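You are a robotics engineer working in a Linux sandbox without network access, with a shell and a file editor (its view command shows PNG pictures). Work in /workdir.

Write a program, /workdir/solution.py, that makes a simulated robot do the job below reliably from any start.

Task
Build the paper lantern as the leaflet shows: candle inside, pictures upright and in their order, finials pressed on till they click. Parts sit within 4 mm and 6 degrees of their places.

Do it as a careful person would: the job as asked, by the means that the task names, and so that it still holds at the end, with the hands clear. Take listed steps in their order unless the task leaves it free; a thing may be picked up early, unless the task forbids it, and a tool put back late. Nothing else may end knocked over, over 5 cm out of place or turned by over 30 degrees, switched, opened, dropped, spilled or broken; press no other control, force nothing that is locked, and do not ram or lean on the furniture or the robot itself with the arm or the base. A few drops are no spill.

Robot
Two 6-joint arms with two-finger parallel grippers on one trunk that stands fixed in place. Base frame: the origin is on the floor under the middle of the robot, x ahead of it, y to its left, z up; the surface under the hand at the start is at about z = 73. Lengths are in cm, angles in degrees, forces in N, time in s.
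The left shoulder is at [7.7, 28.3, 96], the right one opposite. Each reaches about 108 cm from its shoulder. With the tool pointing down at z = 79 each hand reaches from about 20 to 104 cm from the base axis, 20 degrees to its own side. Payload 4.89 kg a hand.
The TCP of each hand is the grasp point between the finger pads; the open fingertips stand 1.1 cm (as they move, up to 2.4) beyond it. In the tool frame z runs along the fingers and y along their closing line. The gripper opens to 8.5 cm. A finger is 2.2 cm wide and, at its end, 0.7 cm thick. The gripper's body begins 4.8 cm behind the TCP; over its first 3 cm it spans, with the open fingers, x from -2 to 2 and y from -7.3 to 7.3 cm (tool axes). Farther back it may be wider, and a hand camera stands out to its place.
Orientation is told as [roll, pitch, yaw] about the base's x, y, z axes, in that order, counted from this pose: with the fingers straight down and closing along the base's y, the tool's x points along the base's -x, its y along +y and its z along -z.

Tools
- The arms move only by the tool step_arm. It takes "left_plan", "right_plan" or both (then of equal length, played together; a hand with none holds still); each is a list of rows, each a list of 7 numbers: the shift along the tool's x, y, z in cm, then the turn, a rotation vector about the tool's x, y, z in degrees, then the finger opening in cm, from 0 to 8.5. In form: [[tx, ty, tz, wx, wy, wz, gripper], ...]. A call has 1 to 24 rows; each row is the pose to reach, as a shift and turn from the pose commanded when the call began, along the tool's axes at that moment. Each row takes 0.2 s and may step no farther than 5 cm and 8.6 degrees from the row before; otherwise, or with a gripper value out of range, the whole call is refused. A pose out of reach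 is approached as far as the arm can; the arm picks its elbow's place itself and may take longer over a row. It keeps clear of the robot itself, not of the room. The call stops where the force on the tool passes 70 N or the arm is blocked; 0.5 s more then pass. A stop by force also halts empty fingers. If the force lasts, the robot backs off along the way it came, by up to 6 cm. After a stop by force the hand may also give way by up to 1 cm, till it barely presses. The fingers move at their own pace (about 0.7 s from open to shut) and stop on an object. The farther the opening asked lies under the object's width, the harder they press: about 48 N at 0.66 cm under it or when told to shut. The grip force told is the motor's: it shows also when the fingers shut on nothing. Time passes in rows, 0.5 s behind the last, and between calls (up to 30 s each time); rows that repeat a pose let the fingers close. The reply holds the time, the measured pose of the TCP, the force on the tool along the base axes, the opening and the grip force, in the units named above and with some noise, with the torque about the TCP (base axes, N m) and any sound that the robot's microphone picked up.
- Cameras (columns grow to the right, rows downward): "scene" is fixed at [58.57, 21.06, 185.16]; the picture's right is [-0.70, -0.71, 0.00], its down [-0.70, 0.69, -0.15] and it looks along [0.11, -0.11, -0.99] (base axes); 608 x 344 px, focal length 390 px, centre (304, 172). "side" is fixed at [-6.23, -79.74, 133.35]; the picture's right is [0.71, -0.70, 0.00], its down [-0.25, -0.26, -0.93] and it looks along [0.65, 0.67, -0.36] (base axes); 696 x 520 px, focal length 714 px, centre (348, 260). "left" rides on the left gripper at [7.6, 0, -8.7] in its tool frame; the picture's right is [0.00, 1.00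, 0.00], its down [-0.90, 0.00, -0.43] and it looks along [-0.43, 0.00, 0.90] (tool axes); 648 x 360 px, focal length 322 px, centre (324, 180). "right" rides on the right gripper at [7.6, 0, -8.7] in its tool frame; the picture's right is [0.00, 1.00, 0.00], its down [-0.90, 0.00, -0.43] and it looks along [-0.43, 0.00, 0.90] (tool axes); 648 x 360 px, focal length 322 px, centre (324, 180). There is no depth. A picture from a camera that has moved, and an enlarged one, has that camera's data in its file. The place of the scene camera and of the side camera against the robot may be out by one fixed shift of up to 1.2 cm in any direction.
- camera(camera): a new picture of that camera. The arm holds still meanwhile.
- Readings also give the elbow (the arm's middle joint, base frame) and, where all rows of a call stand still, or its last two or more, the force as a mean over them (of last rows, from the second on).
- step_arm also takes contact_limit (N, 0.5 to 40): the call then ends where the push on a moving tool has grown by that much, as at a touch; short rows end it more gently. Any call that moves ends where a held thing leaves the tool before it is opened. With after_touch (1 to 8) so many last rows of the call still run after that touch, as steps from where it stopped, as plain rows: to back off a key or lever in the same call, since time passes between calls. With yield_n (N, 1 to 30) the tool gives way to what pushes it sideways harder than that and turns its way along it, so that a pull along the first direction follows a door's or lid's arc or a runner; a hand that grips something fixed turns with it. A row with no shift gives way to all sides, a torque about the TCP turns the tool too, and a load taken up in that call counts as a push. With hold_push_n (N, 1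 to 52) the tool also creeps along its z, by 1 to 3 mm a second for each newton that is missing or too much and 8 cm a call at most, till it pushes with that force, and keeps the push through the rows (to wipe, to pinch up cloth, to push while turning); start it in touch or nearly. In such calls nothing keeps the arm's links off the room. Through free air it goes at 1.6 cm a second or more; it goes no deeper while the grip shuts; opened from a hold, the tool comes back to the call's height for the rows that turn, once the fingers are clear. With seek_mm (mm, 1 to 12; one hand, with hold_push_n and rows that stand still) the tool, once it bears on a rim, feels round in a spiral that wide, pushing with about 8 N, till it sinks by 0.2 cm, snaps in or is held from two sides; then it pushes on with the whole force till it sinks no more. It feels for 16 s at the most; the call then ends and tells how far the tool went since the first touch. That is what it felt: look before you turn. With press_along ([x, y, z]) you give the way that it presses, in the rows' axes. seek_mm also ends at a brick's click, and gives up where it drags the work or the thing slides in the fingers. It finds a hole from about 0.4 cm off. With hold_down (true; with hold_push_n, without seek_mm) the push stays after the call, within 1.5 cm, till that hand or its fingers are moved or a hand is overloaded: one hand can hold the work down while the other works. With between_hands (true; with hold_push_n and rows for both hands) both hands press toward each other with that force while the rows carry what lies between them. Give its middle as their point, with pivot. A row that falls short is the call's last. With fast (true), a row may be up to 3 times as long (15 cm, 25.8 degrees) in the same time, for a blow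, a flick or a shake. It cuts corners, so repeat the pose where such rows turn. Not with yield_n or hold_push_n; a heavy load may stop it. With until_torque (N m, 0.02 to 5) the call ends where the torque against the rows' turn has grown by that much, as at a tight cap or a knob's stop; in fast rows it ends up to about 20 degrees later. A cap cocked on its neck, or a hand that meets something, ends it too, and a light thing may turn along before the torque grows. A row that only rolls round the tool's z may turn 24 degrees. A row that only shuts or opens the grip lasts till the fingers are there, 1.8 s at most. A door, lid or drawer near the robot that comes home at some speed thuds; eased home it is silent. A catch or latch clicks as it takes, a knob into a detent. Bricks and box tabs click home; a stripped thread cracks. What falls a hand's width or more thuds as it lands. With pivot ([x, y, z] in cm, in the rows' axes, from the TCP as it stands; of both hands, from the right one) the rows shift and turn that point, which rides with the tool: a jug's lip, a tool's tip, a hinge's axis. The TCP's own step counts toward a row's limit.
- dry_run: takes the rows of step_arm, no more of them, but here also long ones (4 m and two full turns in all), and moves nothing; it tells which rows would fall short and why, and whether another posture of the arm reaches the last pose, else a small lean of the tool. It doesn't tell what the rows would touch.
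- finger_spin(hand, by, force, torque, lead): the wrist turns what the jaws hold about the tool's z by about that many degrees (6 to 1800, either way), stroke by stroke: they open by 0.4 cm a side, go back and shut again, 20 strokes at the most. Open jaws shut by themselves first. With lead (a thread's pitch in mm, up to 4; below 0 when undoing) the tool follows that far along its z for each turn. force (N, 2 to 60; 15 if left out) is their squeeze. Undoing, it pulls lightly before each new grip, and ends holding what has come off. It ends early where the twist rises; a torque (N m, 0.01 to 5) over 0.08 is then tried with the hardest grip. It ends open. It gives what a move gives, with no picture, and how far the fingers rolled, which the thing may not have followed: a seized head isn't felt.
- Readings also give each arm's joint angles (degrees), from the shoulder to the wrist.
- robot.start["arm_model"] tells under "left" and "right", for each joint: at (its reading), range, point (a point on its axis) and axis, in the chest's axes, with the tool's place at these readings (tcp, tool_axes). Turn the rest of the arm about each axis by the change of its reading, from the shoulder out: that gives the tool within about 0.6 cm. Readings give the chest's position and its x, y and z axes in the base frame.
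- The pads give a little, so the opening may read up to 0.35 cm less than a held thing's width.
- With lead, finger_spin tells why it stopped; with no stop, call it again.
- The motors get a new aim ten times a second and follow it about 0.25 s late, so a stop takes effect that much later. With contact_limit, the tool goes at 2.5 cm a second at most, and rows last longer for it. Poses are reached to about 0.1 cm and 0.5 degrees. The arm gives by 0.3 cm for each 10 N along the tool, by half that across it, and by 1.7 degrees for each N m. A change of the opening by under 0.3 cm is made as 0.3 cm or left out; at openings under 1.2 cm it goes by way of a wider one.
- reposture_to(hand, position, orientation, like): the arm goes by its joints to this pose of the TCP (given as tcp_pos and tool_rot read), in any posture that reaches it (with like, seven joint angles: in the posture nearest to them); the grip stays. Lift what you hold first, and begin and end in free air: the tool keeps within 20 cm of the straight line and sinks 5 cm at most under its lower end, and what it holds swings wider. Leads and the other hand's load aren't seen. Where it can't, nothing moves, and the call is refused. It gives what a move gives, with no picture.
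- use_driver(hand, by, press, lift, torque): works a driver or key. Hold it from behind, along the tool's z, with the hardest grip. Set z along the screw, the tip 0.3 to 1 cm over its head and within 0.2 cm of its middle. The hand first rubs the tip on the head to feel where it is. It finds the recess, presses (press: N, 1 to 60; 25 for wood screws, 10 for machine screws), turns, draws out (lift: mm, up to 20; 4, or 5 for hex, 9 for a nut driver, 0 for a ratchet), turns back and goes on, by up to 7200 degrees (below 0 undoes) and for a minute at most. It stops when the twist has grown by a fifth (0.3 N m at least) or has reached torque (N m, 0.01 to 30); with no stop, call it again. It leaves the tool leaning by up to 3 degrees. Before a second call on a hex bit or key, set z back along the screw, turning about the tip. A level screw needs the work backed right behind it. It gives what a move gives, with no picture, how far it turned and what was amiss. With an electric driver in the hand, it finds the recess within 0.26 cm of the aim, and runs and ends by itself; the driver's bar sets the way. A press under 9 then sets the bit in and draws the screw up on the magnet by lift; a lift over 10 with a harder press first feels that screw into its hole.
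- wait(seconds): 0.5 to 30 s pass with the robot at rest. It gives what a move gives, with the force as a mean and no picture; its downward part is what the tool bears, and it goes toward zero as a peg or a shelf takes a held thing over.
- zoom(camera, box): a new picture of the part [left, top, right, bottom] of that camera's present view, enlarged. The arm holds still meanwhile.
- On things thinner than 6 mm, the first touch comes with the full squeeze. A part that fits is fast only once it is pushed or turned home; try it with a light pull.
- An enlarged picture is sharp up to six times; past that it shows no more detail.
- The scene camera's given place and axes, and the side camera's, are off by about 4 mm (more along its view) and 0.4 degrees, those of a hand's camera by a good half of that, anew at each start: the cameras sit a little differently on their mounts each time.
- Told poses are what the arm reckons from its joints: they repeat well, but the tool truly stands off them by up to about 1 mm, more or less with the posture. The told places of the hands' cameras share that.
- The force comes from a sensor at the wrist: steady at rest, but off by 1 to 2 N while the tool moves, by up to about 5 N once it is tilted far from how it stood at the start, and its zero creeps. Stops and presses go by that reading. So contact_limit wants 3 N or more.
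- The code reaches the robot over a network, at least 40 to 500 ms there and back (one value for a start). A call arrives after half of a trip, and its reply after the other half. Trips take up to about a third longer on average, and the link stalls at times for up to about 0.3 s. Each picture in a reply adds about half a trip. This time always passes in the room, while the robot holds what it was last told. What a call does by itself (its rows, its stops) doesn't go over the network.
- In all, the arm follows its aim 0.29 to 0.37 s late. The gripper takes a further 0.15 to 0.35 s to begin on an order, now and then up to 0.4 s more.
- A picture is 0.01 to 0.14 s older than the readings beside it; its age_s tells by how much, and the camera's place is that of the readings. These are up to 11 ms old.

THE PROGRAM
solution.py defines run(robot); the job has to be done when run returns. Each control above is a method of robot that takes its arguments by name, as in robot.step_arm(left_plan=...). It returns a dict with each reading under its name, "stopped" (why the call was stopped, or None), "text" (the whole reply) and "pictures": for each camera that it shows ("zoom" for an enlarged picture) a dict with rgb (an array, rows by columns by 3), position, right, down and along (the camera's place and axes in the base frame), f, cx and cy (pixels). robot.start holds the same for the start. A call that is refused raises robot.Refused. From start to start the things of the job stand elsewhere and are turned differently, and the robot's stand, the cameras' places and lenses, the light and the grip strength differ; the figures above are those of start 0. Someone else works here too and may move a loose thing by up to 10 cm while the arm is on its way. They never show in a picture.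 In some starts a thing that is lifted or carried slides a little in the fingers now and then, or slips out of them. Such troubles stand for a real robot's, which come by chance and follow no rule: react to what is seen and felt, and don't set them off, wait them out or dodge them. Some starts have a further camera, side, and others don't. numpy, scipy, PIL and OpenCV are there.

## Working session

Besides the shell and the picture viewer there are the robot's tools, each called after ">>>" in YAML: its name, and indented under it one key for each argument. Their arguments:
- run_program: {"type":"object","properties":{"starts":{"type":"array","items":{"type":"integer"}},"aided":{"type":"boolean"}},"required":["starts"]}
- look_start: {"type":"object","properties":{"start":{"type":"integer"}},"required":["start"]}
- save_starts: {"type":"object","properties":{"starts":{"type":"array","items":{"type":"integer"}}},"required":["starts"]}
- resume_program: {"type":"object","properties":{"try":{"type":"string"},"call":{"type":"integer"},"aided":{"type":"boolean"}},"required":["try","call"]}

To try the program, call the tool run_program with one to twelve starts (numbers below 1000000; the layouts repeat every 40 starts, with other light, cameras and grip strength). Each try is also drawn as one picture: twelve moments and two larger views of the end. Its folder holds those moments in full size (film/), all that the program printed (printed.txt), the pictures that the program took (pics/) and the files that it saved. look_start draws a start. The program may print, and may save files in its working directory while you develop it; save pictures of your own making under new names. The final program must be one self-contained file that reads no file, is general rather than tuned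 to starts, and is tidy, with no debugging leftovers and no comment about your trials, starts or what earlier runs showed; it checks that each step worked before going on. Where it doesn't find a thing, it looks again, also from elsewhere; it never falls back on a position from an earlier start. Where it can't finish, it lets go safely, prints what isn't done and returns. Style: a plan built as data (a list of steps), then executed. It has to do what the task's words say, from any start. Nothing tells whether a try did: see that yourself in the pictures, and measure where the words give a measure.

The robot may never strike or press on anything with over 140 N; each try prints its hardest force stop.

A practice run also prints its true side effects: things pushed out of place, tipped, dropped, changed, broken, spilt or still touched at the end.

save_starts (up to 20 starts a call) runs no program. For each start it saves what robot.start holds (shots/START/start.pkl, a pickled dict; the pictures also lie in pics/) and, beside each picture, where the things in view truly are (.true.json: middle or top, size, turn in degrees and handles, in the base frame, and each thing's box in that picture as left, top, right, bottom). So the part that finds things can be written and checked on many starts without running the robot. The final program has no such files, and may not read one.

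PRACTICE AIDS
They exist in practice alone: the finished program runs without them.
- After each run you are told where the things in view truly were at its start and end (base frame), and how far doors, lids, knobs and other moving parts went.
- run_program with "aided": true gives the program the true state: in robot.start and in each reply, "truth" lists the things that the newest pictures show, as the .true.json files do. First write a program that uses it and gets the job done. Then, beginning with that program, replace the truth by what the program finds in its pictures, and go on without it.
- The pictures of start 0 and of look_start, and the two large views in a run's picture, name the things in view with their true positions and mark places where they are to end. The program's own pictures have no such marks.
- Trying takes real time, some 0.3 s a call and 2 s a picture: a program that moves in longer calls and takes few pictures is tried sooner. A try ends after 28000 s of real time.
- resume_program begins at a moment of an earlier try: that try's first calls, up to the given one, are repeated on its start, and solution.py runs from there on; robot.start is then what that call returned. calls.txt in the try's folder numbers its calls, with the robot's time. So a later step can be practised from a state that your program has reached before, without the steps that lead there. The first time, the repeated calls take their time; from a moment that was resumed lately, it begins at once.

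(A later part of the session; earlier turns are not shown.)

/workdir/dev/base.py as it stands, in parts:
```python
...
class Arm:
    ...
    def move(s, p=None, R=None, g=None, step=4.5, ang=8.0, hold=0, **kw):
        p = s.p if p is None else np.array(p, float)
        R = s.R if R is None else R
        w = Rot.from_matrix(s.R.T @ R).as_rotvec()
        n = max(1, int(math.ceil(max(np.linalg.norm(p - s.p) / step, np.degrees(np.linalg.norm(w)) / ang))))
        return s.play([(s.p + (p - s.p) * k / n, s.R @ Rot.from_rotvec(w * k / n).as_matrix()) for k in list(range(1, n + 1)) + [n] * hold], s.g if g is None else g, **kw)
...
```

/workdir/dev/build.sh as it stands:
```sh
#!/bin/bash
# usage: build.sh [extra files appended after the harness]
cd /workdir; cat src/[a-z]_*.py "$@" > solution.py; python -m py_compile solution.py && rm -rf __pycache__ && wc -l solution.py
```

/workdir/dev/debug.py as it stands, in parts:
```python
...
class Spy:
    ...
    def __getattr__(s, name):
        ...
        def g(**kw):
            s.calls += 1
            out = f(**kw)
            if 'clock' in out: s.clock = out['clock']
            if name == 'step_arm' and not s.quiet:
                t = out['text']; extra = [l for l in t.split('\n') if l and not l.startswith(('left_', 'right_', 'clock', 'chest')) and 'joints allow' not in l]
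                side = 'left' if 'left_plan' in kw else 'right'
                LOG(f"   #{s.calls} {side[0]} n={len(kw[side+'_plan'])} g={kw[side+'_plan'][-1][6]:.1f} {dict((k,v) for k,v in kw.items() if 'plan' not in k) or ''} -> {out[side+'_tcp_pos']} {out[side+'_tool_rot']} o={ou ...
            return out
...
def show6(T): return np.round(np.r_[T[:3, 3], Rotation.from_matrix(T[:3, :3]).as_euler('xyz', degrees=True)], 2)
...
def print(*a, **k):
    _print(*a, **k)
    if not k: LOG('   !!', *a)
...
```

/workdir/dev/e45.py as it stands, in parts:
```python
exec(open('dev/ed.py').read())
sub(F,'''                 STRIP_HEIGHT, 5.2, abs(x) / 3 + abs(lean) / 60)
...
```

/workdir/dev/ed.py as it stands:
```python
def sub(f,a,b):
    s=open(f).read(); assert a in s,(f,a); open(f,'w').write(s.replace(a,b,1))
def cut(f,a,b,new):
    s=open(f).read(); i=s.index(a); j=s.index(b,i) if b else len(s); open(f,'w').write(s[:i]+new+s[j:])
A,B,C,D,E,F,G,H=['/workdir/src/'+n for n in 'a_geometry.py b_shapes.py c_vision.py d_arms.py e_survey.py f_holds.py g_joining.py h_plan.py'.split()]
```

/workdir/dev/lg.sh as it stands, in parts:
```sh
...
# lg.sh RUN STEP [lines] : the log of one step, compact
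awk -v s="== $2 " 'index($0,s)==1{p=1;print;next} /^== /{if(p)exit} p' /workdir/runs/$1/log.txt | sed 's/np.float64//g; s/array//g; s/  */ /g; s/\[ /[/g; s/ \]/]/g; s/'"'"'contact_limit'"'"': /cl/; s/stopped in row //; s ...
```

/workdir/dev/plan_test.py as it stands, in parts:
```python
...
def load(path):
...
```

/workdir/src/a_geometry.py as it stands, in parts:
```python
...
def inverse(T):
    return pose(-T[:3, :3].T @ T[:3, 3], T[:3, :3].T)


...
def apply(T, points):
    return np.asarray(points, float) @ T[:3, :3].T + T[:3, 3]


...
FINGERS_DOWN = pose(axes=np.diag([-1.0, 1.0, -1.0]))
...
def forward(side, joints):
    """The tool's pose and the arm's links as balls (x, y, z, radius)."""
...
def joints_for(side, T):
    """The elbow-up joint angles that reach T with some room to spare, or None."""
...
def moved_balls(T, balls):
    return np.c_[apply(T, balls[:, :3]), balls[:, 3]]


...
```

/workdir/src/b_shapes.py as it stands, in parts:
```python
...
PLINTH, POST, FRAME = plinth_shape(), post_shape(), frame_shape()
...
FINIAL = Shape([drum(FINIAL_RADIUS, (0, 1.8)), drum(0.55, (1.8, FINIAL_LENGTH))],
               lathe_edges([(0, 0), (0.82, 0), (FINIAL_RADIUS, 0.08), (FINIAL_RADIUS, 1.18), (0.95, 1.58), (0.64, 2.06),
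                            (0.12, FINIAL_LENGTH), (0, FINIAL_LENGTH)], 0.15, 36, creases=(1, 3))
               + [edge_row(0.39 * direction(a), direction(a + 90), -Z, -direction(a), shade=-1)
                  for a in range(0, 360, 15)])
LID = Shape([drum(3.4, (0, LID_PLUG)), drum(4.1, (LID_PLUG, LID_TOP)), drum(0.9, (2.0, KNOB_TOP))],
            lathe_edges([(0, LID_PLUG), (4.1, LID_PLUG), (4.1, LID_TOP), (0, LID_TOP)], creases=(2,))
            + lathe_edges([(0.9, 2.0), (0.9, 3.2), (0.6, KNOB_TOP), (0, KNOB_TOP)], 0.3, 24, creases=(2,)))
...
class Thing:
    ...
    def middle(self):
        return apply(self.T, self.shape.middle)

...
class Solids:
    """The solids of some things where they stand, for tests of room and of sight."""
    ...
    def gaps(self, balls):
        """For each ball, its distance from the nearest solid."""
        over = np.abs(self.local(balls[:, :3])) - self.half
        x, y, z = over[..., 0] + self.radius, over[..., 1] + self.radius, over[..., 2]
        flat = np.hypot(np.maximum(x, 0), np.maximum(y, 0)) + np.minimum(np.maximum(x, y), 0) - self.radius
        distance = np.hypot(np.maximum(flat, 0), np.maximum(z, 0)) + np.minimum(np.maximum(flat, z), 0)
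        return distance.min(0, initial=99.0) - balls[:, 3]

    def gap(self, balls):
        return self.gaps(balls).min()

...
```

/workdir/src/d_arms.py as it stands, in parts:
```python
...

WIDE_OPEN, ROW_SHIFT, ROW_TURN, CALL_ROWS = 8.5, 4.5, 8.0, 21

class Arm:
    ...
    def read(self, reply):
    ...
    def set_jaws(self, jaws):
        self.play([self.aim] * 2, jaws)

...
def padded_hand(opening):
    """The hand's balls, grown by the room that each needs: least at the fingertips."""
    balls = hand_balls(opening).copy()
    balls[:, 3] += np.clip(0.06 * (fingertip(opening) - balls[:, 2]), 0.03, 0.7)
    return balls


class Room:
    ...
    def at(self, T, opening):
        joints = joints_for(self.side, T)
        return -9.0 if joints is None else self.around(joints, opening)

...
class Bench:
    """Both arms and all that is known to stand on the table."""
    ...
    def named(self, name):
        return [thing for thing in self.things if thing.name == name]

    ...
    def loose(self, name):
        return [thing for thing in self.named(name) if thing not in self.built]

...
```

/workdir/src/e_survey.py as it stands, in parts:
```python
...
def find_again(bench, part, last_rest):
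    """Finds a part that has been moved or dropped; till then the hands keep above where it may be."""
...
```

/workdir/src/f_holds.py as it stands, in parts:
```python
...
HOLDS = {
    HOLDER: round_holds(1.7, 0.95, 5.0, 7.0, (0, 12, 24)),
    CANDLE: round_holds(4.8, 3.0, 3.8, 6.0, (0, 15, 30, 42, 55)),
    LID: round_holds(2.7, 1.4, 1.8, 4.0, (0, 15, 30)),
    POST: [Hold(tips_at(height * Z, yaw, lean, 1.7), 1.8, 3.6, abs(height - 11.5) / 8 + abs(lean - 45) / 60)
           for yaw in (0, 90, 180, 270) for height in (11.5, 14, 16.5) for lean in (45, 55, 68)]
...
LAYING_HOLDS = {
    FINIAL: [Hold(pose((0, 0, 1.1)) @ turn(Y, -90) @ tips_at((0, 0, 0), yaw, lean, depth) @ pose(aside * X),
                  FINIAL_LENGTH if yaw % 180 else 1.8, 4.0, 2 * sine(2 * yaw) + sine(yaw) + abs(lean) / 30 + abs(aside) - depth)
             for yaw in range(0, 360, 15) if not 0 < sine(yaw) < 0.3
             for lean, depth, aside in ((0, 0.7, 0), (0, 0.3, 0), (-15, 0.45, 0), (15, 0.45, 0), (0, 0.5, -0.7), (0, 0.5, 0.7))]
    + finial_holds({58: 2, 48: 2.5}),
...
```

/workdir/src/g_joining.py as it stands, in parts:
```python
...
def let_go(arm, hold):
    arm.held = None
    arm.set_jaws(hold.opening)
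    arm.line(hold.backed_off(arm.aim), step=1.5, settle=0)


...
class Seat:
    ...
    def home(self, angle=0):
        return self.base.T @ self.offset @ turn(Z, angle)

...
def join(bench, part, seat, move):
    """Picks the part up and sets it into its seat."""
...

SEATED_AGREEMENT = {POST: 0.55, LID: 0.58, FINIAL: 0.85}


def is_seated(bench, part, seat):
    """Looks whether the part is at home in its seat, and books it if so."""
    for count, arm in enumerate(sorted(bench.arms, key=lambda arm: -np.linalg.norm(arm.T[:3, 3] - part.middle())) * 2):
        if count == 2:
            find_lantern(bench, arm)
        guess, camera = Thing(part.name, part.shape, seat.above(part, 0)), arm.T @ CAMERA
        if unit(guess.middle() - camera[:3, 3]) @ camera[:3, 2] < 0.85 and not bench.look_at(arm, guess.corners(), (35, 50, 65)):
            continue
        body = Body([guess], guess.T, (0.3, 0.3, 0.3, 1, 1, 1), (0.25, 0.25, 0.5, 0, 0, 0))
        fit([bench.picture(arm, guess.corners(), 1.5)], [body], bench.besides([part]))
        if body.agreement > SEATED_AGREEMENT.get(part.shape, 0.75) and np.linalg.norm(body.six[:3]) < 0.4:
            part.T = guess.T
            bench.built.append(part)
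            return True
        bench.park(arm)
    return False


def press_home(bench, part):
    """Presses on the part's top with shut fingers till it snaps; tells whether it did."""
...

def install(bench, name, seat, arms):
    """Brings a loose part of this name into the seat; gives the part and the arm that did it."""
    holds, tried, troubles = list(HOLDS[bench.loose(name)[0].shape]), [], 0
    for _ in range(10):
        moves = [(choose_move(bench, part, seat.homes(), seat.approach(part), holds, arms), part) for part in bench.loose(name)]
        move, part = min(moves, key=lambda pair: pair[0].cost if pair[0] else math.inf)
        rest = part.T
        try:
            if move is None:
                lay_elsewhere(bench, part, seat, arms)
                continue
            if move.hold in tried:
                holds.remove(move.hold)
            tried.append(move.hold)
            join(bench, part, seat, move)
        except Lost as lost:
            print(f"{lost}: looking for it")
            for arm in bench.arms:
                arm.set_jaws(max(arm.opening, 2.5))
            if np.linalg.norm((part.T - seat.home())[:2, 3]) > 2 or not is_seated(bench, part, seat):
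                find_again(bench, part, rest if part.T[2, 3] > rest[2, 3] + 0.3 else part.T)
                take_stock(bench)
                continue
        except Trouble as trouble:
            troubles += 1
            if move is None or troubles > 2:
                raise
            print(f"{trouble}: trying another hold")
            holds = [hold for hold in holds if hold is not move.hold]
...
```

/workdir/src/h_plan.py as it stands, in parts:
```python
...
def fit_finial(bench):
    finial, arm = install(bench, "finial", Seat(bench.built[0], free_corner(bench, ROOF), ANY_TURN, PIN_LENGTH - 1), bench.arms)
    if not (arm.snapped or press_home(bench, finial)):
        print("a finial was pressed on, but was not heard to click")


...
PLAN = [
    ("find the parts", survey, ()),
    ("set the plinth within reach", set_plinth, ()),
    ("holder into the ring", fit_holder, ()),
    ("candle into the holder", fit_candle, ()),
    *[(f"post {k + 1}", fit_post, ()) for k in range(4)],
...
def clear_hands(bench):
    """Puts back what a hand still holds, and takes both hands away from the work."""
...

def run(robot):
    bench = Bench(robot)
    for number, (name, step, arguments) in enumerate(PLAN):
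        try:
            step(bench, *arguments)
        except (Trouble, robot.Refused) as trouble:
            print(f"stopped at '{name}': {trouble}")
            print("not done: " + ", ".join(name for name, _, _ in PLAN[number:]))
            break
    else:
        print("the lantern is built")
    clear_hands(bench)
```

```bash
cd /workdir; python - <<'E'
exec(open('dev/ed.py').read())
sub(G,'''SEATED_AGREEMENT = {POST: 0.55, LID: 0.58, FINIAL: 0.85}


def is_seated(bench, part, seat):
    """Looks whether the part is at home in its seat, and books it if so."""
''','''def is_seated(bench, part, seat):
    """Looks whether the part is at home in its seat, and books it if so."""
    enough, tolerance = {POST: (0.55, 0.4), LID: (0.58, 0.4), FINIAL: (0.85, 0.65)}.get(part.shape, (0.75, 0.4))
''')
sub(G,"if body.agreement > SEATED_AGREEMENT.get(part.shape, 0.75) and np.linalg.norm(body.six[:3]) < 0.4:","if body.agreement > enough and np.linalg.norm(body.six[:3]) < tolerance:")
sub(G,'''def install(bench, name, seat, arms):''','''def has_dropped_in(bench, part, seat, move):
    """Whether the part has left the fingers right over its seat, and has fallen into it."""
    if move is None or move.arm.jaws > 0 or np.linalg.norm((part.T - seat.home())[:2, 3]) > 2:
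        return False
    let_go(move.arm, move.hold)
    return is_seated(bench, part, seat)


def install(bench, name, seat, arms):''')
sub(G,'''            for arm in bench.arms:
                arm.set_jaws(max(arm.opening, 2.5))
            if np.linalg.norm((part.T - seat.home())[:2, 3]) > 2 or not is_seated(bench, part, seat):
                find_again(''','''            if not has_dropped_in(bench, part, seat, move):
                for arm in bench.arms:
                    arm.set_jaws(max(arm.opening, 2.5))
                find_again(''')
sub(D,'''WIDE_OPEN, ROW''','''class Doubt(Trouble):
    """A step could not be confirmed, but the next ones may follow it."""


WIDE_OPEN, ROW''')
sub(H,'''    if not (arm.snapped or press_home(bench, finial)):
        print("a finial was pressed on, but was not heard to click")
''','''    if not (arm.snapped or press_home(bench, finial) or press_home(bench, finial)):
        raise Doubt("it was pressed on, but was not heard to click")
''')
cut(H,"def run(robot):",None,'''def run(robot):
    bench, to_do = Bench(robot), [name for name, _, _ in PLAN]
    for name, step, arguments in PLAN:
        try:
            step(bench, *arguments)
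            to_do.remove(name)
        except (Trouble, robot.Refused) as trouble:
            print(f"{name}: {trouble}")
            if not isinstance(trouble, Doubt):
                break
    clear_hands(bench)
    print("not done: " + ", ".join(to_do) if to_do else "the lantern is built")
''')
E
awk '/DROP finial/{p=1} p{print} /SKIP fit_finial/{exit}' runs/020_start114/log.txt | grep -v "sought 0.[0-6]" | sed 's/np.float64//g; s/array//g; s/  */ /g; s/\[ /[/g; s/ \]/]/g; s/'"'"'contact_limit'"'"': /cl/; s/stopped in row //; s/, /,/g' | cut -c1-150 | head -40; grep -n "^== \|SKIP" runs/020_start114/log.txt | tail -14
```

```text
 !! DROP finial row 12/19
 #613 l n=16 g=3.8 -> [74.33,-9.88,102.52] [0.0,-59.9,15.4] o=3.84 F=[1.3,2.3,1.9] heard: thud
 #614 l n=2 g=0.0 -> [74.34,-9.89,102.52] [0.0,-59.8,15.4] o=0.0 F=[1.2,2.2,2.3] 
 !! the finial has left the fingers: looking for it
 #615 l n=2 g=2.5 -> [74.33,-9.89,102.52] [0.0,-59.8,15.4] o=2.48 F=[1.3,2.3,2.3] 
 #616 r n=2 g=6.0 -> [49.86,-47.91,113.13] [-0.2,0.0,-0.2] o=6.01 F=[-1.1,0.0,0.6] 
 #617 l n=13 g=8.5 -> [67.46,33.74,92.58] [0.1,5.2,44.9] o=8.49 F=[0.7,0.8,0.7] 
 fit346 [245] finial 0.33 [-0.62 0.17 -0. 0. 0. 10.03]
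 fit347 [245] finial 0.27 [-0.6 0.23 -0. 0. 0. 4.54]
 #619 l n=9 g=8.5 -> [50.0,48.01,113.09] [0.0,-0.3,0.0] o=8.49 F=[0.9,0.8,0.6] 
 #620 r n=13 g=8.5 -> [72.26,-9.26,106.75] [-0.1,0.3,-0.2] o=8.49 F=[-0.3,-0.3,0.8] 
 likely FINIAL [246] (75.4,-22.0,-90):0.17 (70.2,-22.4,-90):0.15 (65.4,-22.4,120):0.15 (87.2,-17.8,-90):0.14 0.4s
 likely FINIAL [246] (75.2,-21.6,0):0.16 (86.2,-17.4,0):0.14 (65.2,-22.4,0):0.10 (71.2,-21.8,0):0.10 0.0s
 #624 r n=4 g=8.5 -> [60.38,-9.3,100.8] [-0.2,-2.5,-0.1] o=8.49 F=[-0.6,0.1,0.6] 
 likely FINIAL [246,249] (78.0,-25.6,-150):0.26 (76.8,-27.8,-120):0.25 (80.8,-28.2,60):0.22 (75.2,-22.0,90):0.21 1.3s
 fit372 [250] sought 0.79 [-0.28 -0.57 0. 0. 0. 2.5]
 #627 r n=10 g=8.5 -> [78.02,-27.45,92.38] [0.0,-9.4,-14.8] o=8.49 F=[-0.5,-0.2,0.3] 
 fit375 [251] sought 0.73 [-0.54 -0.59 -0.01 0. 0. 18.22]
 likely FINIAL [246,249] (77.4,-25.8,0):0.28 (75.2,-21.6,0):0.16 (77.8,-28.4,0):0.16 (65.4,-22.4,0):0.15 0.1s
 #630 r n=11 g=8.5 -> [49.91,-47.92,113.03] [0.0,-0.2,-0.1] o=8.49 F=[-0.8,-0.5,0.9] 
 #631 l n=14 g=8.5 -> [71.48,5.39,102.47] [-0.1,-4.4,-30.1] o=8.49 F=[0.4,1.3,0.6] 
 likely FINIAL [249,253] (86.0,-8.8,-120):0.32 (86.8,-6.8,120):0.25 (66.8,-34.0,180):0.23 (78.0,-26.0,120):0.22 2.1s
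 fit386 [254] sought 0.97 [-0.68 -0.79 -0. 0. 0. -9.86]
 fit392 [254] sought 0.91 [-0.73 -0.75 -0. 0. 0. -8.29]
 fit395 [254] sought 0.72 [-0.65 -0.44 -0. 0. 0. -8.64]
 fit398 [255] sought 0.98 [0.3 -0.14 -0. 0. 0. 12.38]
 fit399 [255] sought 0.98 [0.3 -0.14 -0. 0. 0. -17.41]
 fit410 [256] lid 0.83 [-0.02 0.01 -0. 0. 0. 0.]
 #636 l n=10 g=8.5 -> [87.17,33.85,92.46] [0.1,5.5,-15.0] o=8.49 F=[0.3,1.1,1.0] 
 fit411 [257] finial 1.00 [0.04 0.08 -0. 0. 0. 0.15]
 fit412 [257] finial 0.71 [0.03 0.07 -0. 0. 0. 2.12]
 fit413 [258] finial 0.94 [0.05 0.04 -0. 0. 0. 0.15]
 #639 l n=7 g=8.5 -> [72.91,18.86,90.73] [0.2,25.6,-45.0] o=8.49 F=[0.2,0.8,0.7] 
 fit414 [259] finial 0.94 [0.01 0.01 -0.01 0. 0. 0.51]
 fit415 [259] finial 0.68 [0.02 -0.01 -0. 0. 0. -0.93]
 fit416 [260] finial 1.00 [-0.25 0.01 -0. 0. 0. -1.42]
 move finial ((2.26),'left',([-1.87,0. ,2.45,0. ,60. ,180.]),300) 0.2s
 move finial ((1.41),'left',([-1.87,0. ,2.45,0. ,60. ,180.]),300) 0.3s
 move finial ((2.26),'left',([-1.87,0. ,2.45,0. ,-60. ,0.]),30) 0.2s
 move finial None 0.0s
371:== 11 plum panel call 300 t=574 real=883
396:== 12 lattice strip 1 call 325 t=624 real=956
424:== 13 lattice strip 2 call 353 t=675 real=1022
478:== 14 lattice strip 3 call 400 t=755 real=1120
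670:== 15 lattice strip 4 call 508 t=1091 real=1686
685:   !! SKIP fit_strip there is no room to take the strip
702:== 16 top frame call 519 t=1107 real=1705
815:== 17 finial 1 call 604 t=1278 real=1941
951:== 18 finial 2 call 669 t=1384 real=2092
982:== 19 finial 3 call 697 t=1431 real=2166
1013:== 20 finial 4 call 726 t=1477 real=2247
1021:   !! SKIP fit_finial there is no room to take the finial
1038:== 21 lid call 732 t=1492 real=2261
1063:== end call 757 t=1536 real=2313
```

```bash
cd /workdir; cat > dev/t42.py <<'E'
import sys; sys.argv=['x']
exec(open('/workdir/dev/plan_test.py').read())
b,_=load('/workdir/runs/020_start114/state20.pkl')
f=b.loose('finial')[0]; rack=b.named('rack')[0]
print(show6(f.T), 'in rack', show6(inverse(rack.T)@f.T), apply(inverse(rack.T),f.middle()), (inverse(rack.T)@f.T)[:3,2])
print([ (t.name,show6(t.T)) for t in b.things if t.name=='strip' and t not in b.built])
holds=HOLDS[FINIAL]+LAYING_HOLDS[FINIAL]
for arm in b.arms:
    room=b.room(arm,[f],alone=True)
    g=sorted([(round(min(room.at(f.T@h.T,o) for o in (h.opening,h.width)),2),k) for k,h in enumerate(holds)])[::-1][:4]
    print(arm.side,g)
E
python dev/t42.py
```

```text
[  87.59   -7.8    73.9  -131.17   90.      0.  ] in rack [  24.42   16.81    0.85 -126.88   90.      0.  ] [23.70153434 17.7740092   0.84893634] [-0.60014246  0.79989314  0.        ]
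[('strip', array([ 59.05, -27.08,  73.24,  90.  ,   0.  ,  90.03]))]
left [(np.float64(-1.05), 157), (np.float64(-1.05), 155), (np.float64(-1.05), 153), (np.float64(-1.05), 151)]
right [(np.float64(0.23), 35), (np.float64(-1.42), 143), (np.float64(-1.42), 88), (np.float64(-1.43), 120)]
```

```bash
cd /workdir; cat >> dev/t42.py <<'E'
print(b.front,b.back,show6(b.built[0].T))
for k in (35,143,88,120,40,60):
    T=f.T@holds[k].T; q=joints_for('right',T)
    if q is None: print(k,'unreachable'); continue
    balls=np.vstack([moved_balls(T,padded_hand(4.0)),forward('right',q)[1]+[0,0,0,1.5]])
    print(k,show6(T@FINGERS_DOWN),[(t.name,round(float(Solids([t]).gap(balls)),2),int(Solids([t]).gaps(balls).argmin())) for t in b.things+b.bounds if t is not f and Solids([t]).gap(balls)<0.3], len(padded_hand(4.0)))
E
python dev/t42.py | tail -7
```

```text
59.16087116034339 98.30888606834283 [ 69.31  -5.71  73.01   0.     0.   -15.1 ]
35 [ 87.2   -7.35  75.77   0.   -15.   131.17] [] 56
143 [ 86.97  -7.46  75.75   0.   -15.   101.17] [('post', -0.53, 70), ('finial', -1.42, 70), ('frame', -0.77, 70)] 56
88 [ 86.97  -7.46  75.75  -0.    15.   -78.83] [('post', -0.53, 70), ('finial', -1.42, 70), ('frame', -0.77, 70)] 56
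120 [87.4  -6.51 75.77  0.    0.   41.17] [('post', -0.4, 70), ('finial', -1.43, 70), ('frame', -0.34, 70)] 56
40 [ 86.4   -6.81  75.75   0.    15.   161.17] [('post', 0.29, 70), ('post', -4.11, 68), ('post', -1.36, 71), ('strip', -1.6, 68), ('strip', -1.8, 68), ('finial', -2.12, 71), ('finial', -5.05, 68), ('finial', -0.31, 70), ('frame', -3.72, 70)] 56
60 [  86.24   -7.28   75.77    0.      0.   -153.83] [('post', -1.06, 70), ('finial', -2.2, 70), ('frame', -0.34, 70)] 56
```

```bash
cd /workdir; dev/build.sh dev/debug.py; python dev/plan_test.py runs/019_start100/state1.pkl
```

```text
2275 solution.py
019_start100 [ 69.08  -7.03 -16.  ] l0.3 l0.4 l0.1 l0.1 l0.2 l0.2 r0.5 r0.5 r0.5 r0.5 r0.5 r0.6 r0.5 r1.2 r2.7 l3.1 l2.2 l1.8 l2.5 l0.2 754s cpu 33s
```

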